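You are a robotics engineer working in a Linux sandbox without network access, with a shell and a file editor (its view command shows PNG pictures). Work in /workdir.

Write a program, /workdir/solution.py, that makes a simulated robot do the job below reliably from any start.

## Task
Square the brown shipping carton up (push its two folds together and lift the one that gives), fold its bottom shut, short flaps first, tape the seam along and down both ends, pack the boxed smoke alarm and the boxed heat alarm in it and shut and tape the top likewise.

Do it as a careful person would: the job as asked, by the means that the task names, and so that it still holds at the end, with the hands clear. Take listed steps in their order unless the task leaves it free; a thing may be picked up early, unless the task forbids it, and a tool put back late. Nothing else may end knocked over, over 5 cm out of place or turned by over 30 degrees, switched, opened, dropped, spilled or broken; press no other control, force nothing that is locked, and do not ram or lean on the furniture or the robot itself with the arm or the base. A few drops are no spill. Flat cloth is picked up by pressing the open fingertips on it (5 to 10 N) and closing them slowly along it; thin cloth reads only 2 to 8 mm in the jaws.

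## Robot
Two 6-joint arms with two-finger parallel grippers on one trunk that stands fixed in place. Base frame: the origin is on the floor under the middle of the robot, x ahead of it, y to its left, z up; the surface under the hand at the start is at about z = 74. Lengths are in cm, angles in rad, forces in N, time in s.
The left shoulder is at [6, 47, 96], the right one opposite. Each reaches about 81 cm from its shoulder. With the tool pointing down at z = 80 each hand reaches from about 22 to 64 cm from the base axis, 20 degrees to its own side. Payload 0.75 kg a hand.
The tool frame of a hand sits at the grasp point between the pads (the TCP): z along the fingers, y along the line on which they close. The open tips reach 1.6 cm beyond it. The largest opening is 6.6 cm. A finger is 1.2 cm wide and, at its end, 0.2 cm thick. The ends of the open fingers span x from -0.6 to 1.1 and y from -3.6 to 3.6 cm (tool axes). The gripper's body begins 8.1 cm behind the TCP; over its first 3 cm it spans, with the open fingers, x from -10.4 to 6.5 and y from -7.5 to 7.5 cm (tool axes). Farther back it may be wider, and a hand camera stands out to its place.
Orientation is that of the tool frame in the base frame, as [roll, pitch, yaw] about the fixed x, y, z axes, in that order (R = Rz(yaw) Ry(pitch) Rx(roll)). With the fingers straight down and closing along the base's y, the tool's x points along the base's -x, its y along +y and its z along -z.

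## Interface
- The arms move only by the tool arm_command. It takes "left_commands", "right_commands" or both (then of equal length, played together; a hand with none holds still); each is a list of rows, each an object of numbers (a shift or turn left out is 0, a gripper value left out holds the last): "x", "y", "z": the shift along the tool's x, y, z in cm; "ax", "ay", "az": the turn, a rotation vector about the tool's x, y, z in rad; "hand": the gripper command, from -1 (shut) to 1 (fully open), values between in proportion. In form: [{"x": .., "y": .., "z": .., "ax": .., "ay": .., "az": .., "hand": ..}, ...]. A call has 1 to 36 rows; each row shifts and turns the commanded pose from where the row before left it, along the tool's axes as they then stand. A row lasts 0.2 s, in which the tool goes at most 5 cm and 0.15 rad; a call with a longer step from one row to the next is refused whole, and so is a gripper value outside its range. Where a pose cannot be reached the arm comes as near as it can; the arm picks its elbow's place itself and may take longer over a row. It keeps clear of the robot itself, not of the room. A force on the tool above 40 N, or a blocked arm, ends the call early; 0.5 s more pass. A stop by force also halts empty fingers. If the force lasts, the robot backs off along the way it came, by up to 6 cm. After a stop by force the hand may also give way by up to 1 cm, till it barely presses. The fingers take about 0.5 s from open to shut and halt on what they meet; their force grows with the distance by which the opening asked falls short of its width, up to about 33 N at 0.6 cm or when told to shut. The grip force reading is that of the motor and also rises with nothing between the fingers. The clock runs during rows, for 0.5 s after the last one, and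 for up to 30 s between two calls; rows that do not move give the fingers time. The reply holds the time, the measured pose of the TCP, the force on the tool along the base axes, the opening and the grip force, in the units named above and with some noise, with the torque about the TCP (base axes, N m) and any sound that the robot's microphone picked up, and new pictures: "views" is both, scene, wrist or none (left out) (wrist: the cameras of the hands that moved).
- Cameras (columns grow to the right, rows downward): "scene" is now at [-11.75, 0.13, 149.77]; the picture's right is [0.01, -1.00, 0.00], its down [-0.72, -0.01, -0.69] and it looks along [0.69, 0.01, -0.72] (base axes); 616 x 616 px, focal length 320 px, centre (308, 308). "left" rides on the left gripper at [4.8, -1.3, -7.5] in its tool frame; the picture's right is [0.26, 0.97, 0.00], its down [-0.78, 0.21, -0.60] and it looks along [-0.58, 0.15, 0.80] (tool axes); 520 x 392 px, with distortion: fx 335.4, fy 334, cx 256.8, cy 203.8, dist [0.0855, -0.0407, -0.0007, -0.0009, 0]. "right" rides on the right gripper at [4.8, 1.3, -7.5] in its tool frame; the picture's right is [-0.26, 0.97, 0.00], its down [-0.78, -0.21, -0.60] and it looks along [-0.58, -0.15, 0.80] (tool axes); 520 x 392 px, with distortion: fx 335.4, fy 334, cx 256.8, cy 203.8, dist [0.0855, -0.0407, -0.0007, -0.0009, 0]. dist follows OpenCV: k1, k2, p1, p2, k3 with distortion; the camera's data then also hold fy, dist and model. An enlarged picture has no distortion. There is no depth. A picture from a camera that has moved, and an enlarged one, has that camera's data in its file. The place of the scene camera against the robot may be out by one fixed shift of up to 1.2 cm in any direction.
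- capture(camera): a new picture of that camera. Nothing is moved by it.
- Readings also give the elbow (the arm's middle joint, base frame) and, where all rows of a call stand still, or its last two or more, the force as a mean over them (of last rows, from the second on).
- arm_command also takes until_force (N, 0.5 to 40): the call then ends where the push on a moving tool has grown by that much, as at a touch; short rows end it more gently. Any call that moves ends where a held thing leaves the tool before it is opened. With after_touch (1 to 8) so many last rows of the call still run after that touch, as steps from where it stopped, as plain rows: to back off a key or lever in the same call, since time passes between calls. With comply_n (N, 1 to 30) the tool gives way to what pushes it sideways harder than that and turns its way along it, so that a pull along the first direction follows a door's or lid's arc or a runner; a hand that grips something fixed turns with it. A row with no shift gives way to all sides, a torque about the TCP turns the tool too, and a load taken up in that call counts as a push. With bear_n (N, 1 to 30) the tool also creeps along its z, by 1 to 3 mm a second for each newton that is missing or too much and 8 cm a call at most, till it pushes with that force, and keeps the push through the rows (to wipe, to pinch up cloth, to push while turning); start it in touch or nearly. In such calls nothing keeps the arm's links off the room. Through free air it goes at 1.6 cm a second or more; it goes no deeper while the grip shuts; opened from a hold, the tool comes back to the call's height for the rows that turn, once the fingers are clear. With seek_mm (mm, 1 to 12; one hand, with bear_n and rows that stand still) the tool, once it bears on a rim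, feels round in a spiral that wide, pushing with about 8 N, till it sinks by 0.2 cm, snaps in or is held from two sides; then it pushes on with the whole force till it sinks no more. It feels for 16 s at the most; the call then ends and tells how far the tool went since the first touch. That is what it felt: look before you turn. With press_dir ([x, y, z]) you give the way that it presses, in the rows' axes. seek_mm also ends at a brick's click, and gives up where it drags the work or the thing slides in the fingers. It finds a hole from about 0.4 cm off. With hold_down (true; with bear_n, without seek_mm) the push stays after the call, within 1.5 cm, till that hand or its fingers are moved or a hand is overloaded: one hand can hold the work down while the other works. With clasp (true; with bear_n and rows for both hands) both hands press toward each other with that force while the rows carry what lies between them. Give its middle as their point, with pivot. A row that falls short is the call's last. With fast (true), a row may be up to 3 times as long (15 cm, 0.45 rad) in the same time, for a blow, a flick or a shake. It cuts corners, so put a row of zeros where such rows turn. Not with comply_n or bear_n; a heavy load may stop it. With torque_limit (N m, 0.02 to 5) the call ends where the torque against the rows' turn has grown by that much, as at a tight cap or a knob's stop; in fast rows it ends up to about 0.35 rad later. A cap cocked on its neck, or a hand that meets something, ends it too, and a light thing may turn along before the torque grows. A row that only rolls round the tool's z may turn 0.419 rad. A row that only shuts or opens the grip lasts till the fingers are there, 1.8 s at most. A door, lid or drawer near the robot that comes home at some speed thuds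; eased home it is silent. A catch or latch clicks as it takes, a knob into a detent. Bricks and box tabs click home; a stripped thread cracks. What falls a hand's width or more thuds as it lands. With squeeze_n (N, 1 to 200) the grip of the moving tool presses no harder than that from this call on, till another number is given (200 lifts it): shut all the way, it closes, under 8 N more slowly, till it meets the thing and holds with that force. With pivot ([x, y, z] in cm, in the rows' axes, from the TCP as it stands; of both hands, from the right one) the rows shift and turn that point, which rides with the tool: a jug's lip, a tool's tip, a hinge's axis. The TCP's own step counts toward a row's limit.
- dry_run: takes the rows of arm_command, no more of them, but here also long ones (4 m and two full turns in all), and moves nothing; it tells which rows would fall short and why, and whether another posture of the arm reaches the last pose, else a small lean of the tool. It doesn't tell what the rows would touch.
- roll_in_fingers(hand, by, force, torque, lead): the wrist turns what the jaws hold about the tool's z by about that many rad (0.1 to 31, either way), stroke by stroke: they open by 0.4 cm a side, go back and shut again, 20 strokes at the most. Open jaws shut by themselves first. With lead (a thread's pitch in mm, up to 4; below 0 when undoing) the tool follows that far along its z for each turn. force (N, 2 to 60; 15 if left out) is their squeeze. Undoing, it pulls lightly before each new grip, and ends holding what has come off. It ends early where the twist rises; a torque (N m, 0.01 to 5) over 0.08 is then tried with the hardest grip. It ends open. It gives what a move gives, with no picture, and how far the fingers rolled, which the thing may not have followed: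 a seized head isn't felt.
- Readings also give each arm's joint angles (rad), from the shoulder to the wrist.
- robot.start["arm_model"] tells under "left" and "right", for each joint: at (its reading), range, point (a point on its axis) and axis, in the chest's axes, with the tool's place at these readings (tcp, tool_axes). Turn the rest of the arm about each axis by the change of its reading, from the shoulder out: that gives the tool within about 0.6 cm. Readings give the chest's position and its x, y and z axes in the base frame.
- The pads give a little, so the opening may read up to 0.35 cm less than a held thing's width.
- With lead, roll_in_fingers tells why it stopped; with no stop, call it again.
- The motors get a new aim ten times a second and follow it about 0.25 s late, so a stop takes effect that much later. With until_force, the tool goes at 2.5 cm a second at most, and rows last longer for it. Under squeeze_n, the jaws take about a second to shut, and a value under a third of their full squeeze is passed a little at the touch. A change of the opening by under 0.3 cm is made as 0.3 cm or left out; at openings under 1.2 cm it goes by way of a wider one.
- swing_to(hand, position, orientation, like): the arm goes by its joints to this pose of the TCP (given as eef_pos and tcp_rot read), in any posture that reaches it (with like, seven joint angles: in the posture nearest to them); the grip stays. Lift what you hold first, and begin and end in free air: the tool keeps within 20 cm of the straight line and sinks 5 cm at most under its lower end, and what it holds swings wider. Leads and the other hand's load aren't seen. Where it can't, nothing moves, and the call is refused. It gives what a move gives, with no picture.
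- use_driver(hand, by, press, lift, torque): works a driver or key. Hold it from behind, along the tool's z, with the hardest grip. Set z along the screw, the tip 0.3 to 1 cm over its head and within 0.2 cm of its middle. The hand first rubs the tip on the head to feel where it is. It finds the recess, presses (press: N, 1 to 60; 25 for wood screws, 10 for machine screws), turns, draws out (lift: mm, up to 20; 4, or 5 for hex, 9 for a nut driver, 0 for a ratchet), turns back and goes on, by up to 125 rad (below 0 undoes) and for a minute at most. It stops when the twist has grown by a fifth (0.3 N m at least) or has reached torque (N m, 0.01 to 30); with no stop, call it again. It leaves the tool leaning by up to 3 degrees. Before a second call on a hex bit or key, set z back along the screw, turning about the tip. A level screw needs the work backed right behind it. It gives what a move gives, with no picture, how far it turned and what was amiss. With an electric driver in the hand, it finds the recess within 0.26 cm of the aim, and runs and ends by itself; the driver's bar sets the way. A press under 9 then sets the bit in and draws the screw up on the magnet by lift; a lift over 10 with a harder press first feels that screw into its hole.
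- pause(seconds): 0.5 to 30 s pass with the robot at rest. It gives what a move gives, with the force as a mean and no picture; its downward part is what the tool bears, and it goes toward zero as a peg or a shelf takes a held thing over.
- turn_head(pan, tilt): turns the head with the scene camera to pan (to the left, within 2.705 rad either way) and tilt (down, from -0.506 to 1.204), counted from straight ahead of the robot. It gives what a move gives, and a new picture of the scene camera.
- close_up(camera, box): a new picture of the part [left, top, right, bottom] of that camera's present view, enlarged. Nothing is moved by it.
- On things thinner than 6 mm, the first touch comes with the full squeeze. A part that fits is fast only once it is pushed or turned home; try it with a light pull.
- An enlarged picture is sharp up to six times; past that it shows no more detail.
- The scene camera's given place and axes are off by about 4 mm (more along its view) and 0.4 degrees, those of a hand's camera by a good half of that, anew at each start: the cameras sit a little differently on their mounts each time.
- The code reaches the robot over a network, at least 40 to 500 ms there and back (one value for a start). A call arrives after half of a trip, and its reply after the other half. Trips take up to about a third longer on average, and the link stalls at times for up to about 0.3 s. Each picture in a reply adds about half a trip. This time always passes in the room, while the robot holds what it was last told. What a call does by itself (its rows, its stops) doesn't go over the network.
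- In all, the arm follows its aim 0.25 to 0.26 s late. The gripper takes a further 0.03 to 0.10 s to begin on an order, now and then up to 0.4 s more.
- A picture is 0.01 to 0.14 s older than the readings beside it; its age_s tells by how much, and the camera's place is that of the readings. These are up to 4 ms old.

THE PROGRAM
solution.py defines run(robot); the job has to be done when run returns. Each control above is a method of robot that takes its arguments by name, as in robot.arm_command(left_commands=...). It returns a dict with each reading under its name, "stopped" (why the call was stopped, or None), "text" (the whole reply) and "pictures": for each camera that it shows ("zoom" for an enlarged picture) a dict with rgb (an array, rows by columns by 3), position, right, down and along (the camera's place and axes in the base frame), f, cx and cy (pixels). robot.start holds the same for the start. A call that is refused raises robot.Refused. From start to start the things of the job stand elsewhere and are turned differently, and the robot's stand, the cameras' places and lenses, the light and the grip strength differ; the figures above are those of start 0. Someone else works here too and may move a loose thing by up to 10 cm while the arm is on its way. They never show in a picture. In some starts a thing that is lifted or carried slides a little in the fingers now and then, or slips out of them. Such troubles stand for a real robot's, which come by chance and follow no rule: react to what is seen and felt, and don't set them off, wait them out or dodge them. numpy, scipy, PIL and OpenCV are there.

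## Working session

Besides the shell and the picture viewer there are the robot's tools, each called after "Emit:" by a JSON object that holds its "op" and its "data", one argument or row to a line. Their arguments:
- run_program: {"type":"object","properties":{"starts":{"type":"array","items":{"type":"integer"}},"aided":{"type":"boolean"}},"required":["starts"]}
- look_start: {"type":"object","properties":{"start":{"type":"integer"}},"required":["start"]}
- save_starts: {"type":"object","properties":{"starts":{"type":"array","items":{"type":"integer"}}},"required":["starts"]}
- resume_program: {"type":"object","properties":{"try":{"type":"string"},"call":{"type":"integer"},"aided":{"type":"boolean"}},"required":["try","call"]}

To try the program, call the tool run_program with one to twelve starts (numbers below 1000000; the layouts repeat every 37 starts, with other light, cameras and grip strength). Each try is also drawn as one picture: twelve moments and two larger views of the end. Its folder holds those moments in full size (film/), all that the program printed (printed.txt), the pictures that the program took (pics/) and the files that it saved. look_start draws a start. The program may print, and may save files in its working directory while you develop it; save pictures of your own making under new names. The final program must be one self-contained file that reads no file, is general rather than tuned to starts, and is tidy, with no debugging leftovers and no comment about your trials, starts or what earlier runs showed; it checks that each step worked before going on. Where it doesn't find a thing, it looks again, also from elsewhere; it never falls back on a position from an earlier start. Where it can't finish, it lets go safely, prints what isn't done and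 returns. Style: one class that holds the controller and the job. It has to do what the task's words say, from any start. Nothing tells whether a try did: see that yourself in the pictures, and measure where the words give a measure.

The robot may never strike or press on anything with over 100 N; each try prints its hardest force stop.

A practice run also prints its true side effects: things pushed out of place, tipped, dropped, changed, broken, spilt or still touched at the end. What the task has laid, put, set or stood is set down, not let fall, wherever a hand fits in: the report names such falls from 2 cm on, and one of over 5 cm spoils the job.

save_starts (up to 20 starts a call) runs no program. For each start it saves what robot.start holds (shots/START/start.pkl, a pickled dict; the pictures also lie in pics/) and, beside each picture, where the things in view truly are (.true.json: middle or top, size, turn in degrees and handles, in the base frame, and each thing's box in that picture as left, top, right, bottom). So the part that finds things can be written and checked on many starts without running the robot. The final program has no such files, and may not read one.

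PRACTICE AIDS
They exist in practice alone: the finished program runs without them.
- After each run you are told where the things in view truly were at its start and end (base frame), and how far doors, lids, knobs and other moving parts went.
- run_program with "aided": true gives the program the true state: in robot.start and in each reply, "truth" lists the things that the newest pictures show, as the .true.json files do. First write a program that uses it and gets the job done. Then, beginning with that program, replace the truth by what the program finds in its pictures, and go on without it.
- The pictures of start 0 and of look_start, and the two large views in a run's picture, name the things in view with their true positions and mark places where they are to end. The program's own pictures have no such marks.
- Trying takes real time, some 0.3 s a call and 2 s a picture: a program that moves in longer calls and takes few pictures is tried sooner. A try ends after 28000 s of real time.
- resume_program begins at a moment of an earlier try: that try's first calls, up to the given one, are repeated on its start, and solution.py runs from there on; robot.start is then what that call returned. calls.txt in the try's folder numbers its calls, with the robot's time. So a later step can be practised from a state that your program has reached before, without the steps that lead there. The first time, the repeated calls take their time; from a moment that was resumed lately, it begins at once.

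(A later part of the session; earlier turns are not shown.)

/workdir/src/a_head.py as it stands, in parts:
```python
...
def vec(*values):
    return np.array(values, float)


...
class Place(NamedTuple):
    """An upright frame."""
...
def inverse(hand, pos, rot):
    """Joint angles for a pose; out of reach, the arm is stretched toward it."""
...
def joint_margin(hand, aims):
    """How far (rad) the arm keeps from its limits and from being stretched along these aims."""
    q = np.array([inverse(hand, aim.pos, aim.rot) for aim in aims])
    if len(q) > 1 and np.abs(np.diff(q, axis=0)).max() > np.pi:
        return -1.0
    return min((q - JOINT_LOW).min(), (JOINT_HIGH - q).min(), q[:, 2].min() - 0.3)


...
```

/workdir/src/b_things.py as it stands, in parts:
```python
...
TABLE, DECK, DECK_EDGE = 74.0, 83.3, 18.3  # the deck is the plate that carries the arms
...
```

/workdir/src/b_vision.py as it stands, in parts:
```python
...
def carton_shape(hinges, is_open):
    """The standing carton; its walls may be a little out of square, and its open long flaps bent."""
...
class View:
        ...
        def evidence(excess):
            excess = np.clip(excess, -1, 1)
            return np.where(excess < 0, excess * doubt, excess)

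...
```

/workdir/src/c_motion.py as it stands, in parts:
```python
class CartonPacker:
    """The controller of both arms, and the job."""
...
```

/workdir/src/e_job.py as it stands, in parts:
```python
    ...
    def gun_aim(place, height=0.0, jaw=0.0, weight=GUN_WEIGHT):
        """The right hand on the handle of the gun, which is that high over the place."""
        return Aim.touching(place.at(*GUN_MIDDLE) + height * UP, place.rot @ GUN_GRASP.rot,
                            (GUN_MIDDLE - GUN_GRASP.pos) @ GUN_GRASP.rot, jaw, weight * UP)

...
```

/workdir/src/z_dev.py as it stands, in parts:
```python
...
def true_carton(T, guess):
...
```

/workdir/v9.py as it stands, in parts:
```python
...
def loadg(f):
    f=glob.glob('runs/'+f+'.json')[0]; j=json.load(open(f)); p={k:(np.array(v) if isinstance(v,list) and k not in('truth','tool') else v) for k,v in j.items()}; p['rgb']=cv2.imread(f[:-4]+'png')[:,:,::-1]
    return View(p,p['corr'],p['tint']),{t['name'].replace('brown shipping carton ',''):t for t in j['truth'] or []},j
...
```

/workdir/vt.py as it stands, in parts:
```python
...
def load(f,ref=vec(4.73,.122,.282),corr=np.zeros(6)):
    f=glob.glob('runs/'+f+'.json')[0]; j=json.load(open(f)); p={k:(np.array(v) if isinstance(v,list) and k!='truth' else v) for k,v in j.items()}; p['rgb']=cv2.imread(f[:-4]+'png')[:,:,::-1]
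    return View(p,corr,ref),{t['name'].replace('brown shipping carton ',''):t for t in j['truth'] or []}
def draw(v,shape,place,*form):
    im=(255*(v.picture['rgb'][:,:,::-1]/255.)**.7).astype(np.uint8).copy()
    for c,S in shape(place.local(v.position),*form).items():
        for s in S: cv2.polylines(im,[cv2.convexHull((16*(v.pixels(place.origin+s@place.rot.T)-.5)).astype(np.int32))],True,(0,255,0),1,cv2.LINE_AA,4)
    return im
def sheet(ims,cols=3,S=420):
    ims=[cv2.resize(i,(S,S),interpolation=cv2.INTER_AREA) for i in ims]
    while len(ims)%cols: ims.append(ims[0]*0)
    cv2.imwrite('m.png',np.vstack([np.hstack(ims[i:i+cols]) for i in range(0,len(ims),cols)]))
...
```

```bash
cd /workdir && sed -n 300,600p src/e_job.py
```

```text
    @staticmethod
    def on_flap(hinge, angle, radius, off=0.0):
        """Distance from the carton's middle and height of a point on a flap's outer face."""
        off += BOARD / 2
        return hinge - radius * sin(angle) + off * cos(angle), radius * cos(angle) + off * sin(angle)

    def fold_short_flaps(self, limit):
        """Creases both and leaves the open right jaws on them, a finger on each; gives their way out."""
        carton, lane, hinge = self.carton, 4.5, LENGTH / 2 + BOARD / 2

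        def right(angle, radius, tip, lean, push=0.0, off=0.0):
            along, height = self.on_flap(hinge, angle, radius, off)
            return Aim.touching(carton.at(lane, -along, height), carton.rot @ rx(lean) @ DOWN, tip, OPEN,
                                carton.rot @ vec(0, push * cos(angle), -push * sin(angle)))

        def by_tip(angle, push=0.0, off=0.0):
            return right(angle, 6.5, vec(0, -3.4, 1.6), np.interp(angle, [0, 100], [42, 20]), push, off + 0.1)

        def by_rim(angle, push=0.0):
            return right(angle, FLAP, vec(0, -4.55, -1.0), np.interp(angle, [50, 95], [40, 22]), push)

        def pair(angle, off=0.0):
            push = 0 if off else np.interp(angle, [0, 15], [0, 3])
            left = self.on_flap(hinge, angle, np.interp(angle, [0, 90], [6.3, 4.8]), off + 0.7 * cos(angle) ** 2)
            return {"left": Aim.touching(carton.at(lane, *left), carton.rot @ leaning("left", 45), vec(0.4, 0, 1.6), 0,
                                         carton.rot @ vec(0, -push * cos(angle), -push * sin(angle))),
                    "right": by_tip(angle, push, off)}

        self.travel(**{hand: aim.shifted(8 * UP) for hand, aim in pair(0, 4).items()})
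        self.move(**pair(0, 4))
        self.settle(*SIDE)
        self.move_both([pair(angle) for angle in np.linspace(0, 95, 16)], 1.5)
        self.note("short")
        self.move(1.5, right=[by_tip(angle) for angle in (80, 65, 50)] + [by_tip(50, off=3), by_rim(50).shifted(2 * UP)])
        self.settle("right")
        self.note("released")
        self.move(1.0, right=[by_rim(angle, np.interp(angle, [50, 90, 97], [0, 2.5, 5])) for angle in np.linspace(50, limit, 7)])
        self.move(left=[Aim.touching(carton.at(*point), carton.rot @ leaning("left", 45), TIP)
                        for point in ((lane, 11, 4), (lane, 16, 12))])
        self.note("wedge", carton.local(self.tool_point("right", vec(0, 3.4, 1.6))))
        return [by_rim(limit).shifted(carton.rot @ vec(0, *shift)) for shift in ((0, 1.5), (0, 4), (-5, 13))]

    def on_long_flap(self, hand, angle, radius, along, off):
        """A point on the near flap for the left hand, or on the far one for the right, toward the hand's end."""
        across, height = self.on_flap(FLANK - BOARD / 2, angle, radius, off)
        return self.carton.at(-SIDE[hand] * across, SIDE[hand] * along, BOARD + height)

    def pinching(self, hand, grasp, angle, jaw=0.0, back=0.0):
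        """A grasp of a long flap is given by how far along the seam it is, and by the hand's lean and roll."""
        along, lean, roll = grasp
        rot = self.carton.rot @ leaning(hand, lean, roll, SIDE[hand] * angle)
        return Aim(self.on_long_flap(hand, angle, 7.3, along, -BOARD / 2) - back * rot[:, 2], rot, jaw)

    def crease(self, grasp, angles, *hands):
        """Takes long flaps between the pads at the first angle and bends them through the others."""
        def at(*args):
            return {hand: self.pinching(hand, grasp, *args) for hand in hands}

        self.travel(**{hand: aim.shifted(5 * UP) for hand, aim in at(angles[0], 6, 7).items()})
        self.move(**at(angles[0], 6, 5))
        self.settle(*hands)
        self.move(1.5, **at(angles[0], 6))
        self.play({hand: [aim] * 3 for hand, aim in at(angles[0]).items()})
        self.note("pinched", [self.opening(hand) for hand in hands])
        if not all(0.12 < self.opening(hand) < 0.6 for hand in hands):
            raise Trouble("a long flap was missed")
        self.move_both([at(angle) for angle in angles], 1.2)

    def spread_long_flaps(self, end):
        """Bends them outward, so that they stand in the way of neither a box nor the short flaps."""
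        grasp = 7, 30, 0
        self.find_carton(end, is_open=True)
        self.crease(grasp, (0, -7, -15, -22, -15, -9), *SIDE)
        self.play({hand: [self.pinching(hand, grasp, -9, 3)] * 3 for hand in SIDE})
        self.move(2.0, **{hand: self.pinching(hand, grasp, -9, 3, 6) for hand in SIDE})
        self.go_home(*SIDE)
        self.note("spread")

    def fold_long_flap(self, hand, withdrawal=None):
        """Folds the hand's flap and leaves the hand on it.

        A flap that is merely pushed takes the light carton along. So it is bent between the pads,
        and then pressed down by the outer finger while the inner one stands before its rim.
        """
        carton, side = self.carton, SIDE[hand]
        grasp = 10.3, 64, 90 - 90 * side

        def pressing(angle, forward_lean, jaw, push):
            rot = carton.rot @ leaning(hand, *grasp[1:], side * forward_lean)
            return Aim.touching(self.on_long_flap(hand, angle, 6.1, 9.1, 0), rot,
                                TIP + side * vec(0.6, -jaw / 2, 0), jaw, -push * UP)

        self.crease(grasp, range(-5, 61, 5), hand)
        self.note("long creased")
        self.move(1.0, **{hand: [pressing(61, 56, 1.3, 2), pressing(63, 40, 2.4, 3), pressing(66, 20, 3.8, 4),
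                                 pressing(74, 0, 4.4, 4)]})
        self.note("long", carton.local(self.tool_point(hand, TIP)))
        if withdrawal:
            self.move(1.5, right=withdrawal)
        self.move(0.7, **{hand: [pressing(82, -6, 4.4, 6), pressing(90, -10, 4.4, 8)]})
        self.move(0.4, **{hand: [pressing(90, -10, jaw, 8) for jaw in (3.4, 2.4, 1.3)]})
        self.note("long shut", carton.local(self.tool_point(hand, TIP)))
        if self.miss(hand)[2] > 1.2:
            raise Trouble("a long flap did not go down")

    def fold_shut(self, end):
        """Leaves the long flaps ajar, as they spring back, with the short ones under them."""
        self.find_carton(end, is_open=True)
        self.fold_long_flap("left", self.fold_short_flaps(102 if end == "bottom" else 97))
        self.fold_long_flap("right")
        self.lift(12, *SIDE)
        self.go_home(*SIDE)
        self.note("folded")

    # ------------------------------------------------------------------------ taping

    @staticmethod
    def gun_aim(place, height=0.0, jaw=0.0, weight=GUN_WEIGHT):
        """The right hand on the handle of the gun, which is that high over the place."""
        return Aim.touching(place.at(*GUN_MIDDLE) + height * UP, place.rot @ GUN_GRASP.rot,
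                            (GUN_MIDDLE - GUN_GRASP.pos) @ GUN_GRASP.rot, jaw, weight * UP)

    def take_gun(self, gun):
        hover, grasp = (self.gun_aim(gun, h, 5.5, 0) for h in (7, 0))
        self.travel(right=hover.shifted(14 * UP))
        self.move(right=hover)
        self.settle("right")
        self.confirm("tape gun", gun_shape, gun)
        self.move(1.0, right=grasp)
        self.settle("right")
        self.grip("right", HANDLE, self.return_gun)
        self.move(1.0, right=self.gun_aim(gun, 6))
        self.move(right=self.gun_aim(gun, 30))

    def return_gun(self):
        self.travel(right=self.gun_aim(self.gun_home, 30))
        self.move(right=self.gun_aim(self.gun_home, 3))
        self.settle("right")
        self.move(0.5, right=self.gun_aim(self.gun_home, -0.2, weight=0))
        self.release("right", 5.5)
        self.move(2.0, right=self.aim["right"].shifted(20 * UP))
        self.go_home("right")

    @property
    def roller(self):
        return (GUN_ROLLER - self.gun_grasp.pos) @ self.gun_grasp.rot

    def rolling(self, along, height, tilt, force=(0, 0), frame=None):
        """The gun upright, tilted forward by `tilt`, its roller at that point of the seam's plane."""
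        frame = frame or self.carton
        gun = frame.rot @ rx(-tilt) @ -np.eye(3)[::-1]
        push = frame.rot @ vec(0, *force)
        give = GUN_GIVE * (push @ gun[:, 1]) * gun[:, 1]
        aim = Aim.touching(frame.at(0, along, height) + give, gun @ self.gun_grasp.rot, self.roller, 0, push)
        weight = np.r_[GUN_WEIGHT * UP, np.cross(gun @ (GUN_MIDDLE - self.gun_grasp.pos), GUN_WEIGHT * UP) / 100]
        return aim._replace(wrench=aim.wrench + weight)

    def measure_gun(self):
        """Holds the gun upright and edge on to the camera, and sees how it sits in the fingers."""
        self.gun_grasp = GUN_GRASP._replace(rot=ry(-GUN_SAG) @ GUN_GRASP.rot)
        self.travel(right=self.rolling(0, 0, 0, frame=Place(vec(38, -40, TABLE + 14), 51)))
        view = self.look(self.aim["right"].pos - 4 * UP, 21)
        self.gun_grasp, share = view.fit_grasp(gun_shape, self.measured("right"), self.gun_grasp)
        self.note("gun held", self.gun_grasp.pos, np.degrees(rotvec(self.gun_grasp.rot @ GUN_GRASP.rot.T)), share)
        if share < 0.25:
            raise Trouble("the tape gun is not in the hand")

    def roll(self, *legs, speed=0.8):
        """Rolls through the legs; returns how far the roller ends from the last one (along, height)."""
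        self.move(speed, right=[self.rolling(*leg) for leg in legs])
        aim = self.aim["right"]
        miss = (self.tool_point("right", self.roller) - aim.pos - aim.rot @ self.roller) @ self.carton.rot
        self.note("roll", np.round(legs[-1][:3], 1), miss)
        return miss[1:]

    def hold_from_side(self):
        def aim(x, y, z, push=0):
            return Aim.touching(self.carton.at(x, y, z), self.carton.rot @ rz(120) @ leaning("right", 40),
                                LOWER_CORNER, 0, -push * UP)

        self.lift(3, "left")
        self.move(left=self.aim["left"].shifted(self.carton.rot @ vec(0, 8, 6)))
        self.travel(left=aim(7, 9, 9))
        self.move(1.5, left=[aim(6, 4, 3), aim(6, 4, 0.6), aim(6, 4, 0.6, 12)])

    def lay_tape(self):
        """Up the first end wall, along the seam and down the other wall, where the blade cuts."""
        self.measure_gun()
        wall, top, tail = END + 1.05, 1.6, -5.5
        start = self.rolling(-wall - 3, 3, 0)
        self.travel(right=start.shifted(vec(-3, -10, 0)))
        self.move(2.0, right=[start, self.rolling(-wall - 2, tail, -5)])
        self.settle("right")
        near = -wall + self.roll((-wall, tail, -5), (-wall, tail, -5, (8, 0)))[0]
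        near += self.roll((near, tail, -5, (8, 0)), (near, -1.5, -5, (8, 0)))[0]
        for height in np.arange(0, top + 2, 0.5):
            if self.roll((near, height, -5, (8, 0)))[0] > 1:
                break
        near += wall
        top += self.roll((near - wall + 3, height, -5), (near - wall + 3, top, -5, (0, -8)))[1]
        top += self.roll((near - 3, top, -5, (1, -8)))[1]
        self.note("on top")
        self.hold_from_side()
        top += self.roll((near + 5, top, 17, (1, -8)), (near + 9, top, 35, (1, -8)))[1]
        top += self.roll((near + END - 1.5, top, 50, (1, -8)))[1]
        for along in near + np.arange(END - 0.5, END + 3, 0.5):
            if self.roll((along, top, 55, (0, -8)))[1] < -0.5:
                break
        self.note("far edge")
        far = along + 0.3
        far += self.roll((far, top - 1.5, 58, (-4, -3)), (far, top - 2.5, 60, (-8, 0)))[0]
        far += self.roll((far, top - 7, 60, (-8, 0)))[0]
        for tilt in range(48, 20, -4):
            self.roll((far, top - 7, tilt, (-5, 0)))
            if self.heard[-1:] == ["snap"]:
                break
        self.roll((far + 1, top - 7, tilt), (far + 3, top - 7, tilt), (far + 3, 6, 30), speed=1.5)

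    def hold_shut(self):
        """Presses both long flaps down with the open left fingertips, near the end of the seam."""
        def aim(height, push=0.0):
            return Aim.touching(self.carton.at(0, 7.5, 0.6 + height), self.carton.rot @ leaning("left", 35),
                                LOWER_CORNER, OPEN, -push * UP)

        self.travel(left=aim(12))
        self.move(1.2, left=[aim(5), aim(2.5, 5), aim(0, 9), aim(0, 12)])
        self.note("held shut", self.carton.local(self.tool_point("left", LOWER_CORNER)))

    def tape(self, end):
        self.slide(Place(vec(37.5, -14.5, HINGES[end]), 49), end)
        if self.is_taped(end):
            return self.tidy_gun()
        self.hold_shut()
        self.find_carton(end)
        self.take_gun(self.find_gun())
        self.lay_tape()
        self.lift(5, "left")
        self.go_home("left")
        self.move(right=self.rolling(0, 8, 30))
        self.return_gun()
        if not self.is_taped(end):
            raise Trouble("the tape has a gap")
        self.tidy_gun()

    def tidy_gun(self):
        for _ in range(3):
            gun = self.find_gun()
            if gun.distance(self.gun_home) < 3 and abs(wrap(gun.yaw - self.gun_home.yaw)) < 15:
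                return
            self.take_gun(gun)
            self.return_gun()
        raise Trouble("the tape gun is not back in its place")

    def is_taped(self, end):
        """Whether tape shows all along the seam and down the end wall that faces the camera."""
        self.find_carton(end)
        view = self.look(self.carton.origin, 18)
        strip = [(y, 1.5 * BOARD) for y in range(-11, 12)] + [(END, z) for z in (-1.5, -3, -4.5)]
        seen = [view.sample(view.evidence["tape"], np.array([self.carton.at(x, y, z) for x in (-1, 0, 1)])).mean()
                for y, z in strip]
        self.note("taped", np.round(seen, 1).min())
        return min(seen) > 0

    # ------------------------------------------------------------------------ the job

    def get_ready(self):
        for hand in SIDE:
            self.swing(hand, self.reading(hand).shifted(UP))
        self.go_home(*SIDE)
        self.calibrate()
        self.gun_home = self.find_gun()

    def steps(self):
        return [("getting ready", self.get_ready),
                ("setting the boxes aside", lambda: self.persist(self.park_boxes, tries=6)),
                ("squaring the carton up", lambda: self.persist(self.square_up, tries=8)),
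                ("standing the carton bottom up", self.stand_up),
                ("folding the bottom shut", lambda: self.fold_shut("bottom")),
                ("taping the bottom", lambda: self.persist(self.tape, "bottom")),
                ("turning the carton back", lambda: self.persist(self.slide, Place(vec(37.5, -5, HINGES["bottom"]), 0), "bottom")),
                ("turning the carton over", self.turn_over),
                ("packing the alarms", self.pack),
                ("folding the top shut", lambda: self.fold_shut("top")),
                ("taping the top", lambda: self.persist(self.tape, "top"))]

    def run(self):
        steps = self.steps()
        for index, (_, step) in enumerate(steps):
            try:
                step()
            except (Trouble, self.robot.Refused) as trouble:
                print(f"Not done, because {trouble}: " + ", ".join(name for name, _ in steps[index:]) + ".")
                with suppress(Trouble, self.robot.Refused):
                    self.clear_hands()
                return


def run(robot):
    CartonPacker(robot).run()
```

```bash
cd /workdir && cat tab.py | head -30; cat k5.py; cat v9.py | head -30; cat vt.py | head -40; python3 - <<'E'
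import json,glob
for s in range(37):
    f=glob.glob(f'shots/{s}/*scene*.true.json') or glob.glob(f'shots/{s}/pics/*scene*.true.json')
    if not f: print(s,'none'); continue
    T=json.load(open(f[0]))
    T=T if isinstance(T,list) else T.get('things',T)
    d={t['name']:t for t in T}
    g=d.get('red tape gun'); c=d.get('brown shipping carton'); a=d.get('boxed smoke alarm'); b=d.get('boxed heat alarm')
    p=lambda t:'(%.0f %.0f|%.0f)'%(t['centre'][0],t['centre'][1],t['yaw']) if t else '-'
    print(s,'gun',p(g),'cart',p(c),'smk',p(a),'heat',p(b))
E
```

```text
import json,pickle,glob
for s in range(37):
    T={}
    for f in glob.glob(f'shots/{s}/pics/*.true.json'):
        for t in json.load(open(f))['things']: T[t['name'].replace('brown shipping carton ','')]=t
    d=pickle.load(open(f'shots/{s}/start.pkl','rb'))
    def g(n,k):
        return T[n].get(k) if n in T else None
    print(s,'in',g('inside','top'),g('inside','size'),g('inside','yaw'),'| smoke',g('boxed smoke alarm','centre'),g('boxed smoke alarm','yaw'),'| heat',g('boxed heat alarm','centre'),g('boxed heat alarm','yaw'),'| gun',g('red tape gun','centre'),g('red tape gun','yaw'))
    if s==1: print(T['red tape gun'])
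    if s==0: names=set()
    names|=set(T)
print(names)
import glob
exec(''.join(open(f).read() for f in sorted(glob.glob('src/[a-e]_*.py'))))
np.set_printoptions(precision=2,suppress=True,linewidth=170)
J=CartonPacker.__new__(CartonPacker)
for x,y,a in ((38,-5,0),(39.5,-4,4),(36.5,-6,-4)):
  J.carton=Place(vec(x,y,HINGES['top']),a)
  for hand in SIDE:
    ms=[]
    for angle,back,h in((0,7,5),(0,0,0),(-23,0,0),(-9,6,0)):
        rot = J.carton.rot @ leaning(hand, 30, 0, SIDE[hand] * angle)
        ms.append(joint_margin(hand,[Aim(J.on_long_flap(hand, angle, 7, 7, -BOARD / 2) - back * rot[:, 2]+h*UP, rot)]))
    print(x,hand,np.array(ms))
exec(open('vt.py').read().split("if __name__")[0])
def loadg(f):
    f=glob.glob('runs/'+f+'.json')[0]; j=json.load(open(f)); p={k:(np.array(v) if isinstance(v,list) and k not in('truth','tool') else v) for k,v in j.items()}; p['rgb']=cv2.imread(f[:-4]+'png')[:,:,::-1]
    return View(p,p['corr'],p['tint']),{t['name'].replace('brown shipping carton ',''):t for t in j['truth'] or []},j
ims=[]
for i in range(4):
    v,T,j=loadg('078*/g*show%d'%i); pose=Aim(*map(np.array,j['tool']))
    g,share=v.fit_grasp(gun_shape,pose,GUN_GRASP._replace(rot=ry(-GUN_SAG)@GUN_GRASP.rot))
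    F=Frame.held(pose,g); t=T['red tape gun']
    print(g.pos,np.degrees(rotvec(g.rot@GUN_GRASP.rot.T)),share,'centre err',F.origin+F.rot@GUN_MIDDLE-t['centre'],'tilt',np.degrees(np.arccos(F.rot[2,2])),t['tilt'],'roller',g.rot.T@(GUN_ROLLER-g.pos))
    ims.append(draw(v,gun_shape,F))
sheet(ims,4,420)
# offline vision test on old snapshots
import json,glob,sys,time
exec(''.join(open(f).read() for f in sorted(glob.glob('src/[ab]_*.py'))))
np.set_printoptions(precision=2,suppress=True,linewidth=170)
exec(open('src/z_dev.py').read().split('def true_carton')[1].join(['def true_carton','']).split('def run')[0])
def load(f,ref=vec(4.73,.122,.282),corr=np.zeros(6)):
    f=glob.glob('runs/'+f+'.json')[0]; j=json.load(open(f)); p={k:(np.array(v) if isinstance(v,list) and k!='truth' else v) for k,v in j.items()}; p['rgb']=cv2.imread(f[:-4]+'png')[:,:,::-1]
    return View(p,corr,ref),{t['name'].replace('brown shipping carton ',''):t for t in j['truth'] or []}
def draw(v,shape,place,*form):
    im=(255*(v.picture['rgb'][:,:,::-1]/255.)**.7).astype(np.uint8).copy()
    for c,S in shape(place.local(v.position),*form).items():
        for s in S: cv2.polylines(im,[cv2.convexHull((16*(v.pixels(place.origin+s@place.rot.T)-.5)).astype(np.int32))],True,(0,255,0),1,cv2.LINE_AA,4)
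    return im
def sheet(ims,cols=3,S=420):
    ims=[cv2.resize(i,(S,S),interpolation=cv2.INTER_AREA) for i in ims]
    while len(ims)%cols: ims.append(ims[0]*0)
    cv2.imwrite('m.png',np.vstack([np.hstack(ims[i:i+cols]) for i in range(0,len(ims),cols)]))
if __name__=='__main__':
    ims=[]
    def rep(n,v,shape,g,*form):
        t=time.time(); r=v.fit(shape,Place(g.origin+vec(1.5,-2,0),g.yaw+6),*form); print(n,r[0].origin-g.origin,round(r[0].yaw-g.yaw,1),np.array(r[1:]),'%.2fs'%(time.time()-t)); ims.append(draw(v,shape,*r[:-1]))
    for f in('057*/g051_flat','057*/g067_flat'):
        v,T=load(f); t=T['inside']; p=Place(vec(*t['top'][:2],TABLE),t['yaw']+90); rep(f,v,flat_shape,Place(p.at(5.7,-8.5,0),p.yaw))
    for f in('057*/g090_tube','057*/g102_tube'):
        v,T=load(f); t=T['inside']; p=Place(vec(*t['top'][:2],TABLE),t['yaw']+90); a=T['left wall']['now'] if 'left wall' in T else 180-T['back wall']['now']; print(a); rep(f,v,tube_shape,Place(p.at(5.7,12,0),p.yaw),a+7)
    for f,e,sh,y in(('060*/g115_bottom_open','bottom',0,0),('060*/g153_bottom_shut','bottom',1,0),('060*/g160_bottom_shut','bottom',1,50),('062*/g386_end','top',1,50),('062*/g289_top_open','top',0,0)):
        v,T=load(f); p=true_carton(T,Place(vec(38,-8,90),y)); rep(f,v,carton_shape(HINGES[e],sh),Place(np.r_[p.origin[:2],HINGES[e]],p.yaw))
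    v,T=load('060*/g169_gun'); t=T['red tape gun']; rep('gun',v,gun_shape,Place(vec(*t['centre'][:2],TABLE),t['yaw']))
    for f in glob.glob('runs/061*/g*box.json'):
        v,T=load(f[5:-5])
        if v.picture['f']>400:
            n=min(BOXES,key=lambda n:np.linalg.norm(v.pixels(np.array(T['boxed '+n]['centre']))-308)); t=T['boxed '+n]; rep(n,v,box_shape(BOXES[n]),Place(vec(*t['centre'][:2],t['foot_top_z'][0]),t['yaw']))
    sheet(ims,4,320)
0 gun - cart - smk (31 16|143) heat (49 19|123)
1 gun (47 -44|5) cart (47 -5|-95) smk (50 19|-113) heat (39 30|-177)
2 gun - cart (41 -13|-94) smk (37 12|104) heat (48 7|112)
3 gun - cart (40 -12|-80) smk (29 10|-124) heat (42 14|-58)
4 gun - cart (44 -16|-90) smk (34 9|22) heat (52 17|49)
5 gun (42 -64|5) cart (34 -24|-62) smk (31 5|70) heat (49 4|162)
6 gun (42 -54|5) cart (37 -10|-82) smk (35 13|-4) heat (50 17|-153)
7 gun - cart (46 -9|-88) smk (32 13|-106) heat (60 14|-62)
8 gun - cart (43 -11|-87) smk (38 16|49) heat (59 13|152)
9 gun - cart (46 -10|-98) smk (32 17|-132) heat (54 13|-31)
10 gun (47 -54|5) cart - smk (46 6|-18) heat (57 19|166)
11 gun (47 -54|5) cart - smk (35 12|169) heat (54 9|33)
12 gun - cart (38 -1|-72) smk (32 28|97) heat (47 20|4)
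13 gun (42 -44|5) cart - smk (40 19|-73) heat (56 23|140)
14 gun - cart - smk (47 -0|152) heat (54 11|1)
15 gun - cart (42 -14|-95) smk (35 18|-89) heat (52 18|-13)
16 gun - cart - smk (31 2|-2) heat (49 7|-175)
17 gun - cart (38 -15|-77) smk (40 12|75) heat (52 14|-132)
18 gun - cart (44 -6|-90) smk (48 15|-145) heat (49 25|161)
19 gun - cart - smk (38 12|178) heat (61 12|23)
20 gun - cart (46 -21|-98) smk (39 6|48) heat (58 5|152)
21 gun - cart - smk (36 12|14) heat (55 16|180)
22 gun - cart (47 -10|-90) smk (33 12|73) heat (48 12|43)
23 gun - cart - smk (35 9|108) heat (55 6|-167)
24 gun (47 -59|5) cart - smk (38 9|-17) heat (61 4|156)
25 gun (42 -54|5) cart (34 -13|-92) smk (30 15|122) heat (49 10|40)
26 gun - cart (44 -8|-79) smk (42 25|-30) heat (52 13|33)
27 gun - cart - smk (35 9|143) heat (50 5|-54)
28 gun - cart (38 -9|-94) smk (33 25|-140) heat (44 10|-11)
29 gun (47 -64|5) cart (48 -25|-99) smk (39 -1|-50) heat (52 -5|87)
30 gun (42 -59|5) cart (38 -17|-100) smk (33 5|35) heat (44 9|91)
31 gun - cart (39 -6|-90) smk (32 23|-50) heat (49 20|155)
32 gun (42 -54|5) cart - smk (32 11|-107) heat (51 17|48)
33 gun - cart - smk (56 17|121) heat (32 9|-70)
34 gun - cart (37 -23|-71) smk (36 7|104) heat (47 4|-91)
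35 gun - cart (43 -10|-118) smk (51 11|46) heat (39 25|-82)
36 gun - cart (41 -3|-81) smk (35 20|150) heat (57 17|160)
```

```bash
cd /workdir && python3 - <<'E'
import json,glob
for s in range(37):
    T={}
    for f in glob.glob(f'shots/{s}/pics/*.true.json'):
        for t in json.load(open(f))['things']: T[t['name'].replace('brown shipping carton ','')]=t
    g=T.get('red tape gun'); c=T.get('inside')
    print(s,'gun',g and (g['centre'][:2],g['yaw']),'in',c and (c['top'][:2],c['yaw']), end=' | ' if s%2==0 else '\n')
E
cat > k6.py <<'E'
import glob
exec(''.join(open(f).read() for f in sorted(glob.glob('src/[a-e]_*.py'))))
np.set_printoptions(precision=2,suppress=True,linewidth=170)
J=CartonPacker.__new__(CartonPacker)
for x in (42.4,47.4):
  for y in (-40,-43.8,-48.8,-53.8,-58.8,-63.8,-68):
    r=[]
    for tw in (-10,0,5,10,15):
        g=Place(vec(x,y,TABLE),5+tw)
        r.append(joint_margin('right',[J.gun_aim(g,h) for h in (0,7,21,30)]))
    q=inverse('right',*J.gun_aim(Place(vec(x,y,TABLE),5),0)[:2])
    print(x,y,np.array(r),q)
E
python3 k6.py; tail -5 runs/100_start12/log.txt | cut -c1-250
```

```text
0 gun None in ([33.3, -10.5], -90.0) | 1 gun ([47.4, -43.8], 5.0) in ([41.6, -4.5], -95.0)
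2 gun None in ([35.3, -12.4], -94.0) | 3 gun None in ([33.9, -12.7], -80.0)
4 gun None in ([38.3, -15.5], -90.0) | 5 gun ([42.4, -63.8], 5.0) in ([29.3, -26.7], -62.0)
6 gun ([42.4, -53.8], 5.0) in ([30.9, -10.6], -82.0) | 7 gun None in ([40.7, -9.5], -88.0)
8 gun None in ([37.4, -11.1], -87.0) | 9 gun None in ([40.4, -8.9], -98.0)
10 gun ([47.4, -53.8], 5.0) in ([35.1, -12.5], -91.0) | 11 gun ([47.4, -53.8], 5.0) in ([30.7, -11.9], -80.0)
12 gun None in ([32.7, -3.1], -72.0) | 13 gun ([42.4, -43.8], 5.0) in ([35.4, -8.9], -70.0)
14 gun None in ([41.7, -20.9], -114.0) | 15 gun None in ([36.5, -13.0], -95.0)
16 gun None in ([25.5, -22.0], -83.0) | 17 gun None in ([32.5, -16.3], -77.0)
18 gun None in ([38.3, -5.5], -90.0) | 19 gun None in ([33.9, -9.4], -92.0)
20 gun None in ([40.2, -20.3], -98.0) | 21 gun None in ([34.4, -7.6], -78.0)
22 gun None in ([41.6, -10.0], -90.0) | 23 gun None in ([34.7, -17.2], -73.0)
24 gun ([47.4, -58.8], 5.0) in ([32.8, -12.1], -91.0) | 25 gun ([42.4, -53.8], 5.0) in ([28.4, -13.1], -92.0)
26 gun None in ([38.1, -9.5], -79.0) | 27 gun None in ([30.2, -17.9], -86.0)
28 gun None in ([32.4, -8.7], -94.0) | 29 gun ([47.4, -63.8], 5.0) in ([42.6, -24.1], -99.0)
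30 gun ([42.4, -58.8], 5.0) in ([31.9, -15.9], -100.0) | 31 gun None in ([33.3, -5.5], -90.0)
32 gun ([42.4, -53.8], 5.0) in ([33.0, -14.2], -93.0) | 33 gun None in ([33.3, -10.5], -90.0)
34 gun None in ([31.8, -25.2], -71.0) | 35 gun None in ([38.1, -6.9], -118.0)
36 gun None in ([35.7, -3.8], -81.0) | 42.4 -40 [ 0.36  0.03 -0.03  0.15  0.33] [ 0.2   0.43  2.69 -3.03  0.76 -0.  ]
42.4 -43.8 [0.17 0.01 0.18 0.35 0.39] [-0.    0.43  2.7   3.05  0.77  0.  ]
42.4 -48.8 [-0.07  0.28  0.37  0.41  0.46] [-0.27  0.43  2.68  2.77  0.75  0.02]
42.4 -53.8 [0.2  0.39 0.43 0.48 0.53] [-0.5   0.44  2.61  2.49  0.71  0.08]
42.4 -58.8 [0.35 0.44 0.49 0.55 0.6 ] [-0.69  0.45  2.51  2.22  0.67  0.2 ]
42.4 -63.8 [0.39 0.5  0.56 0.6  0.64] [-0.83  0.48  2.39  1.95  0.65  0.35]
42.4 -68 [0.43 0.55 0.59 0.63 0.63] [-0.93  0.52  2.27  1.75  0.66  0.5 ]
47.4 -40 [ 0.29 -0.    0.02  0.21  0.28] [ 0.16  0.45  2.52 -3.05  0.61 -0.02]
47.4 -43.8 [0.18 0.02 0.21 0.29 0.33] [-0.    0.45  2.53  3.03  0.62  0.03]
47.4 -48.8 [-0.08  0.26  0.3   0.35  0.4 ] [-0.21  0.45  2.51  2.77  0.62  0.09]
47.4 -53.8 [0.17 0.31 0.36 0.42 0.48] [-0.41  0.47  2.45  2.5   0.6   0.19]
47.4 -58.8 [0.27 0.37 0.43 0.49 0.55] [-0.57  0.49  2.37  2.23  0.58  0.32]
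47.4 -63.8 [0.31 0.43 0.5  0.55 0.6 ] [-0.71  0.53  2.26  1.97  0.58  0.47]
47.4 -68 [0.35 0.49 0.54 0.59 0.58] [-0.81  0.57  2.14  1.76  0.6   0.62]
241 seen carton (36.7 -13.6 94.8|49) 0.73 -4.68  ERR 0.15 0.40 -0.0 | (36.5 -14.0 88.9|49) wall 90 B 90 90 87 90 T 0 - 1 1
243 seen tape gun (47.4 -43.4 74.0|5) 0.93  ERR 0.04 0.40 0.2
  TEXT 245 right hand out of reach, approached as far as the arm can: row 3 (row 3: the arm can't take that pose from thi
FAILED Trouble('a pose was out of reach') ['<lambda>:1336', 'persist:632', 'tape:1292', 'take_gun:1183', 'move:531', 'play:497', 'after_stop:508']
246 failed  | (36.5 -14.0 88.9|49) wall 90 B 90 - 87 90 T 0 - 1 1
```

```bash
cd /workdir && grep -h "seen carton" runs/100_*/log.txt runs/09[89]_*/log.txt | cut -c1-170 | head -90
```

```text
127 seen carton (37.7 -4.9 94.8|-1) 0.95 -0.64 8.46  ERR 0.31 0.35 0.1 | (37.4 -5.2 88.9|-1) wall 90 B 0 -0 0 0 T - 0 - -
155 seen carton (38.0 -5.3 94.8|2) 0.94 -3.13  ERR 0.35 0.13 3.5 | (37.6 -5.4 88.9|-2) wall 90 B 87 87 51 49 T - 0 - -
164 seen carton (38.5 -14.8 94.8|48) 0.93 -0.04  ERR 0.61 0.00 1.3 | (37.8 -14.9 88.9|47) wall 90 B 88 87 51 48 T - 0 0 -
165 seen carton (38.4 -14.8 94.8|48) 0.94 -0.53  ERR 0.54 0.06 1.2 | (37.8 -14.9 88.9|47) wall 90 B 88 87 51 48 T - 0 0 -
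169 seen carton (38.0 -14.4 94.8|47) 0.74 -4.05  ERR 0.08 0.44 0.2 | (37.9 -14.8 88.9|47) wall 90 B 90 90 87 90 T 0 - 1 1
185 seen carton (37.5 -13.9 94.8|50) 0.93 0.40  ERR 0.64 0.02 1.5 | (36.9 -13.9 88.9|49) wall 90 B 88 88 52 52 T - 0 1 -
186 seen carton (37.5 -13.9 94.8|50) 0.93 0.37  ERR 0.65 0.04 1.2 | (36.9 -13.9 88.9|49) wall 90 B 88 88 52 52 T - 0 1 -
190 seen carton (36.9 -13.5 94.8|48) 0.73 -4.45  ERR 0.09 0.41 -0.2 | (36.9 -13.9 88.9|49) wall 90 B 90 90 87 90 T 0 - 1 1
206 seen carton (36.5 -13.3 94.8|51) 0.92 0.79  ERR 0.87 -0.21 1.4 | (35.6 -13.1 88.9|49) wall 90 B 88 88 52 53 T - 0 1 -
215 seen carton (38.4 -14.8 94.8|49) 0.93 0.03  ERR 0.63 0.00 1.5 | (37.8 -14.8 88.9|48) wall 90 B 88 88 52 52 T - 0 1 -
216 seen carton (38.2 -14.7 94.8|49) 0.93 -0.89  ERR 0.50 0.10 1.3 | (37.8 -14.8 88.9|48) wall 90 B 88 88 52 52 T - 0 1 -
220 seen carton (37.8 -14.4 94.8|48) 0.73 -4.74  ERR 0.06 0.47 0.0 | (37.8 -14.9 88.9|48) wall 90 B 90 90 87 90 T 0 - 1 1
236 seen carton (37.3 -14.1 94.8|50) 0.92 -0.06  ERR 0.68 -0.05 1.3 | (36.6 -14.0 88.9|49) wall 90 B 88 88 52 53 T - 0 1 -
237 seen carton (37.5 -14.2 94.8|50) 0.92 1.44  ERR 0.87 -0.18 1.6 | (36.6 -14.0 88.9|49) wall 90 B 88 88 52 53 T - 0 1 -
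241 seen carton (36.7 -13.6 94.8|49) 0.73 -4.68  ERR 0.15 0.40 -0.0 | (36.5 -14.0 88.9|49) wall 90 B 90 90 87 90 T 0 - 1 1
129 seen carton (37.6 -5.4 94.8|-1) 0.93 -3.00 6.90  ERR 0.16 -0.23 -0.2 | (37.4 -5.2 88.9|-1) wall 89 B 0 -0 0 0 T - -0 - -
160 seen carton (37.7 -5.7 94.8|-2) 0.93 -0.79  ERR 0.11 0.09 0.4 | (37.6 -5.7 88.9|-2) wall 90 B 87 88 52 49 T - -0 - -
169 seen carton (41.6 -16.8 94.8|55) 0.91 28.36  ERR 3.83 -2.21 5.3 | (37.8 -14.6 88.9|49) wall 90 B 87 87 50 48 T - -0 1 -
184 seen carton (39.6 -18.3 94.8|54) 0.90 10.17  ERR 2.00 -1.08 2.2 | (37.5 -17.2 88.9|52) wall 88 B 89 89 50 52 T - -0 2 -
193 seen carton (32.6 -18.8 94.8|28) 0.92 -3.01  ERR 0.15 0.02 1.4 | (32.5 -18.8 88.9|27) wall 88 B 89 89 50 51 T - - 0 2
195 seen carton (32.6 -18.8 94.8|28) 0.92 -3.30  ERR 0.13 0.02 1.4 | (32.5 -18.8 88.9|27) wall 88 B 89 89 50 51 T - - 0 2
204 seen carton (41.7 -16.7 94.8|55) 0.91 27.23  ERR 3.94 -2.27 6.4 | (37.8 -14.4 88.9|49) wall 88 B 89 89 50 51 T - -0 -0 -
219 seen carton (39.5 -18.4 94.8|53) 0.90 8.78  ERR 1.80 -0.96 2.4 | (37.7 -17.5 88.9|51) wall 88 B 89 89 50 53 T - -0 2 -
228 seen carton (33.4 -20.0 94.8|29) 0.93 -2.11  ERR 0.34 -0.22 2.0 | (33.1 -19.8 88.9|27) wall 88 B 89 89 50 52 T - - 0 1
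230 seen carton (33.4 -20.0 94.8|29) 0.92 -2.34  ERR 0.28 -0.15 1.8 | (33.1 -19.8 88.9|27) wall 88 B 89 89 50 52 T - - 0 1
239 seen carton (41.4 -16.6 94.8|55) 0.91 24.72  ERR 3.74 -2.14 5.7 | (37.7 -14.5 88.9|49) wall 88 B 89 89 50 52 T - -0 -0 -
254 seen carton (39.2 -18.2 94.8|53) 0.90 7.19  ERR 1.64 -0.86 2.2 | (37.6 -17.4 88.9|51) wall 88 B 89 89 50 53 T - -0 2 -
263 seen carton (37.5 -14.4 94.8|46) 0.92 -2.21  ERR 0.46 -0.12 1.1 | (37.0 -14.2 88.9|45) wall 88 B 89 89 50 53 T - -0 0 -
264 seen carton (37.5 -14.4 94.8|46) 0.92 -1.16  ERR 0.50 -0.14 1.4 | (37.0 -14.2 88.9|45) wall 88 B 89 89 50 53 T - -0 0 -
268 seen carton (37.0 -14.0 94.8|45) 0.74 -4.94  ERR 0.04 0.17 0.1 | (37.0 -14.2 88.9|45) wall 88 B 90 90 90 90 T 0 - 0 0
321 seen carton (37.1 -14.1 94.8|45) 0.97 -4.38  ERR 0.09 0.14 0.4 | (37.0 -14.2 88.9|45) wall 88 B 90 90 90 90 T - - 0 -
325 seen carton (37.1 -14.1 94.8|46) 0.97 -4.09  ERR 0.13 0.12 0.6 | (37.0 -14.2 88.9|45) wall 88 B 90 90 90 90 T - - 0 -
334 seen carton (37.3 -5.3 94.8|1) 0.97 -3.40  ERR -0.10 0.18 0.6 | (37.5 -5.5 88.9|1) wall 88 B 90 90 90 90 T - -0 - -
335 seen carton (37.4 -5.3 94.8|1) 0.97 -3.19  ERR -0.10 0.16 0.6 | (37.5 -5.5 88.9|1) wall 88 B 90 90 90 90 T - -0 - -
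350 seen carton (38.3 -5.0 86.4|-1) 0.93 0.64 5.55  ERR 0.02 -0.12 0.1 | (38.2 -4.9 80.5|-1) wall - B - - - - T 0 -0 0 1
365 seen carton (38.4 -5.0 86.4|-2) 0.91 0.22 1.01  ERR 0.01 -0.16 0.2 | (38.4 -4.8 80.5|-2) wall - B - - - - T 0 -0 - -3
386 seen carton (38.4 -5.1 86.4|-1) 0.78 -0.68 4.72  ERR 0.01 -0.28 0.7 | (38.4 -4.8 80.5|-2) wall - B - - - - T 0 -0 - -3
411 seen carton (38.4 -5.1 86.4|-1) 0.81 -0.85 1.29  ERR 0.04 -0.31 0.5 | (38.4 -4.8 80.5|-2) wall - B - - - - T 0 -0 - -3
440 seen carton (38.3 -5.2 86.4|-4) 0.94 1.53  ERR -0.07 -0.04 0.4 | (38.4 -5.2 80.5|-4) wall - B - - - - T - 89 50 53
449 seen carton (38.0 -14.6 86.4|49) 0.91 1.20  ERR 0.14 0.08 1.1 | (37.8 -14.7 80.5|48) wall - B - - - 90 T 89 89 49 53
450 seen carton (38.0 -14.6 86.4|49) 0.92 1.26  ERR 0.15 0.07 1.0 | (37.8 -14.7 80.5|48) wall - B - - - 90 T 89 89 49 53
454 seen carton (37.8 -14.4 86.4|48) 0.62 -0.99  ERR -0.09 0.27 0.6 | (37.9 -14.7 80.5|48) wall 88 B 90 - 90 90 T 90 90 90 90
505 seen carton (37.8 -14.5 86.4|49) 0.97 -0.22  ERR -0.05 0.21 0.8 | (37.8 -14.7 80.5|48) wall - B - - - 90 T 90 90 90 90
149 seen carton (37.9 -5.4 94.8|2) 0.88 -2.86 10.08  ERR 1.00 -0.63 0.2 | (37.0 -4.7 88.9|2) wall 89 B 0 0 1 0 T - 0 - -
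179 seen carton (38.2 -5.7 94.8|1) 0.89 -1.48  ERR 0.98 -0.56 -0.7 | (37.2 -5.2 88.9|2) wall 89 B 88 88 52 48 T - 0 - -
188 seen carton (37.6 -14.3 94.8|50) 0.87 -2.22  ERR 0.75 -0.49 0.2 | (36.8 -13.9 88.9|49) wall 89 B 88 88 52 47 T - 0 1 -
189 seen carton (37.6 -14.4 94.8|50) 0.87 -2.20  ERR 0.79 -0.51 0.1 | (36.8 -13.9 88.9|49) wall 89 B 88 88 52 47 T - 0 1 -
193 seen carton (37.5 -14.1 94.8|48) 0.63 -4.67  ERR 0.70 -0.27 -1.1 | (36.8 -13.9 88.9|49) wall 89 B 90 90 90 90 T 0 - 1 0
244 seen carton (37.5 -14.2 94.8|50) 0.94 -3.72  ERR 0.68 -0.36 0.1 | (36.9 -13.8 88.9|49) wall 89 B 90 90 90 90 T - - 1 -
248 seen carton (37.5 -14.2 94.8|50) 0.94 -3.34  ERR 0.60 -0.38 0.4 | (36.9 -13.8 88.9|49) wall 89 B 90 90 90 90 T - - 1 -
257 seen carton (37.5 -5.2 94.8|2) 0.94 -2.04  ERR 0.80 -0.42 -0.7 | (36.7 -4.8 88.9|3) wall 89 B 90 90 90 90 T - 0 - -
258 seen carton (37.5 -5.2 94.8|2) 0.94 -2.08  ERR 0.82 -0.41 -0.8 | (36.7 -4.8 88.9|3) wall 89 B 90 90 90 90 T - 0 - -
273 seen carton (38.2 -5.0 86.4|1) 0.89 0.53 9.15  ERR 0.87 -0.43 -0.4 | (37.3 -4.6 80.5|1) wall - B - - - - T 0 0 0 1
288 seen carton (38.5 -5.0 86.4|2) 0.87 -0.71 7.69  ERR 0.89 -0.59 -0.4 | (37.6 -4.4 80.5|2) wall - B - - - - T 0 0 -2 -4
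306 seen carton (38.5 -5.1 86.4|2) 0.73 -2.01 8.68  ERR 0.91 -0.70 -0.1 | (37.6 -4.4 80.5|2) wall - B - - - - T 0 0 -2 -4
329 seen carton (38.5 -5.0 86.4|2) 0.79 -1.66 7.48  ERR 0.89 -0.63 -0.1 | (37.6 -4.4 80.5|2) wall - B - - - - T 0 0 -2 -4
359 seen carton (38.6 -5.1 86.4|2) 0.89 0.21  ERR 0.82 -0.51 -0.3 | (37.8 -4.6 80.5|2) wall - B - - - - T - 88 48 52
368 seen carton (37.6 -14.5 86.4|49) 0.88 -0.15  ERR 0.82 -0.44 0.4 | (36.8 -14.1 80.5|49) wall - B - 90 - 90 T 88 88 48 52
369 seen carton (37.5 -14.5 86.4|49) 0.88 -0.24  ERR 0.79 -0.41 0.2 | (36.8 -14.1 80.5|49) wall - B - 90 - 90 T 88 88 48 52
373 seen carton (37.2 -14.2 86.4|48) 0.54 -2.50  ERR 0.50 -0.08 -0.6 | (36.7 -14.1 80.5|49) wall 89 B 90 90 90 90 T 90 90 90 90
429 seen carton (37.3 -14.3 86.4|49) 0.95 -2.48  ERR 0.53 -0.25 -0.1 | (36.8 -14.1 80.5|49) wall - B - - - 90 T 90 90 90 90
133 seen carton (37.5 -5.0 94.8|0) 0.92 -1.29 10.26  ERR 0.89 0.35 -0.7 | (36.6 -5.4 88.9|1) wall 88 B 0 0 0 0 T - 0 - -
162 seen carton (37.9 -5.7 94.8|1) 0.92 -1.87  ERR 0.91 0.13 1.8 | (37.0 -5.8 88.9|-1) wall 90 B 87 88 51 49 T - 0 - -
171 seen carton (38.5 -14.8 94.8|49) 0.91 0.47  ERR 0.99 -0.01 1.3 | (37.5 -14.8 88.9|48) wall 90 B 87 87 50 48 T - 0 1 -
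172 seen carton (38.5 -14.7 94.8|49) 0.91 -0.61  ERR 0.94 0.06 0.9 | (37.5 -14.8 88.9|48) wall 90 B 87 87 50 48 T - 0 1 -
176 seen carton (38.1 -14.4 94.8|48) 0.69 -3.23  ERR 0.55 0.34 0.2 | (37.5 -14.8 88.9|48) wall 90 B 90 90 89 90 T 0 - 1 1
225 seen carton (38.3 -14.5 94.8|48) 0.96 -2.30  ERR 0.71 0.25 0.3 | (37.5 -14.8 88.9|48) wall 90 B 90 90 90 90 T - - 1 -
229 seen carton (38.2 -14.5 94.8|48) 0.96 -2.40  ERR 0.69 0.24 0.4 | (37.5 -14.8 88.9|48) wall 90 B 90 90 90 90 T - - 1 -
238 seen carton (38.1 -5.4 94.8|3) 0.97 -2.00  ERR 0.81 0.20 2.1 | (37.3 -5.5 88.9|1) wall 90 B 90 90 90 90 T - 0 - -
239 seen carton (38.1 -5.4 94.8|3) 0.97 -2.61  ERR 0.83 0.19 2.8 | (37.3 -5.5 88.9|1) wall 90 B 90 90 90 90 T - 0 - -
253 seen carton (39.5 -5.5 86.4|5) 0.88 -7.51 -11.56  ERR 1.09 -0.27 4.6 | (38.4 -5.3 80.5|1) wall - B - - - - T 0 0 0 1
269 seen carton (40.1 -4.7 86.4|9) 0.90 -2.95 -0.13  ERR 0.61 0.08 1.2 | (39.5 -4.7 80.5|7) wall - B - - - - T 0 0 - -1
294 seen carton (40.0 -4.6 86.4|8) 0.79 -2.32 7.49  ERR 0.53 0.10 0.4 | (39.5 -4.7 80.5|7) wall - B - - - - T 0 0 - -1
315 seen carton (40.0 -4.6 86.4|8) 0.83 -2.40 5.47  ERR 0.53 0.11 0.4 | (39.5 -4.7 80.5|7) wall - B - - - - T 0 0 - -1
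345 seen carton (40.1 -4.5 86.4|8) 0.90 -0.54  ERR 0.50 0.32 0.6 | (39.6 -4.8 80.5|7) wall - B - - - - T - 88 - 51
354 seen carton (38.1 -14.4 86.4|49) 0.90 -0.46  ERR 0.55 0.18 1.0 | (37.5 -14.6 80.5|48) wall - B - - - 90 T 87 87 49 51
355 seen carton (38.1 -14.4 86.4|49) 0.90 -0.65  ERR 0.58 0.18 1.2 | (37.5 -14.6 80.5|48) wall - B - - - 90 T 87 87 49 51
359 seen carton (37.8 -14.2 86.4|48) 0.60 -3.39  ERR 0.32 0.38 0.5 | (37.5 -14.6 80.5|48) wall 90 B 90 - 90 90 T 90 90 90 89
413 seen carton (38.0 -14.3 86.4|48) 0.96 -1.81  ERR 0.47 0.28 0.6 | (37.5 -14.6 80.5|48) wall - B - - - 90 T 90 90 90 90
136 seen carton (37.8 -5.4 94.8|0) 0.94  ERR 0.52 -0.13 0.6 | (37.3 -5.2 88.9|-1) wall 88 B 0 0 0 0 T - 0 - -
169 seen carton (37.9 -6.1 94.8|-3) 0.95  ERR 0.13 0.09 0.7 | (37.8 -6.2 88.9|-4) wall 90 B 87 88 51 46 T - 0 - -
178 seen carton (38.6 -14.7 94.8|51) 0.92  ERR 0.66 -0.16 1.7 | (37.9 -14.6 88.9|49) wall 90 B 88 87 50 45 T - 0 1 -
181 seen carton (38.0 -14.2 94.8|49) 0.67  ERR 0.20 0.36 0.4 | (37.8 -14.6 88.9|49) wall 90 B 90 90 90 89 T 0 - 1 1
239 seen carton (38.1 -14.4 94.8|50) 0.95  ERR 0.26 0.22 0.8 | (37.8 -14.6 88.9|49) wall 90 B 90 90 90 90 T - - 1 -
242 seen carton (38.1 -14.5 94.8|49) 0.67  ERR 0.30 0.42 -0.0 | (37.8 -14.9 88.9|49) wall 90 B 90 90 90 90 T 0 - 3 -1
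306 seen carton (38.2 -14.7 94.8|50) 0.95  ERR 0.29 0.29 0.1 | (38.0 -14.9 88.9|50) wall 90 B 90 90 90 90 T - - 2 -
308 seen carton (38.2 -14.6 94.8|50) 0.95  ERR 0.24 0.37 -0.1 | (38.0 -14.9 88.9|50) wall 90 B 90 90 90 90 T - - 2 -
317 seen carton (37.6 -5.5 94.8|7) 0.95  ERR 0.02 0.27 2.1 | (37.5 -5.7 88.9|5) wall 90 B 90 90 90 90 T - 0 - -
326 seen carton (37.5 -5.5 94.8|4) 0.94  ERR -0.11 0.22 0.8 | (37.7 -5.7 88.9|3) wall 90 B 90 90 90 90 T - 0 - -
327 seen carton (37.6 -5.5 94.8|4) 0.94  ERR -0.09 0.23 1.1 | (37.7 -5.7 88.9|3) wall 90 B 90 90 90 90 T - 0 - -
```

```bash
cd /workdir && cat > v13.py <<'E'
exec(open('v9.py').read().split('ims=[]')[0])
ims=[]
for f in ('100_start15/g169_carton','100_start15/g263_carton','100_start12/g236_carton'):
    v,T,j=loadg(f); p=Place(vec(*j['place'][:3]),j['place'][3]); t=true_carton(T,p); t=Place(np.r_[t.origin[:2],p.origin[2]],t.yaw)
    ims.append(draw(v,carton_shape(p.origin[2],True),t,0,54))
    ims.append(cv2.cvtColor((127+127*v.evidence['card']).astype(np.uint8),cv2.COLOR_GRAY2BGR))
sheet(ims[::2]+ims[1::2],3,400)
E
python3 v13.py
```

```text
(no output)
```

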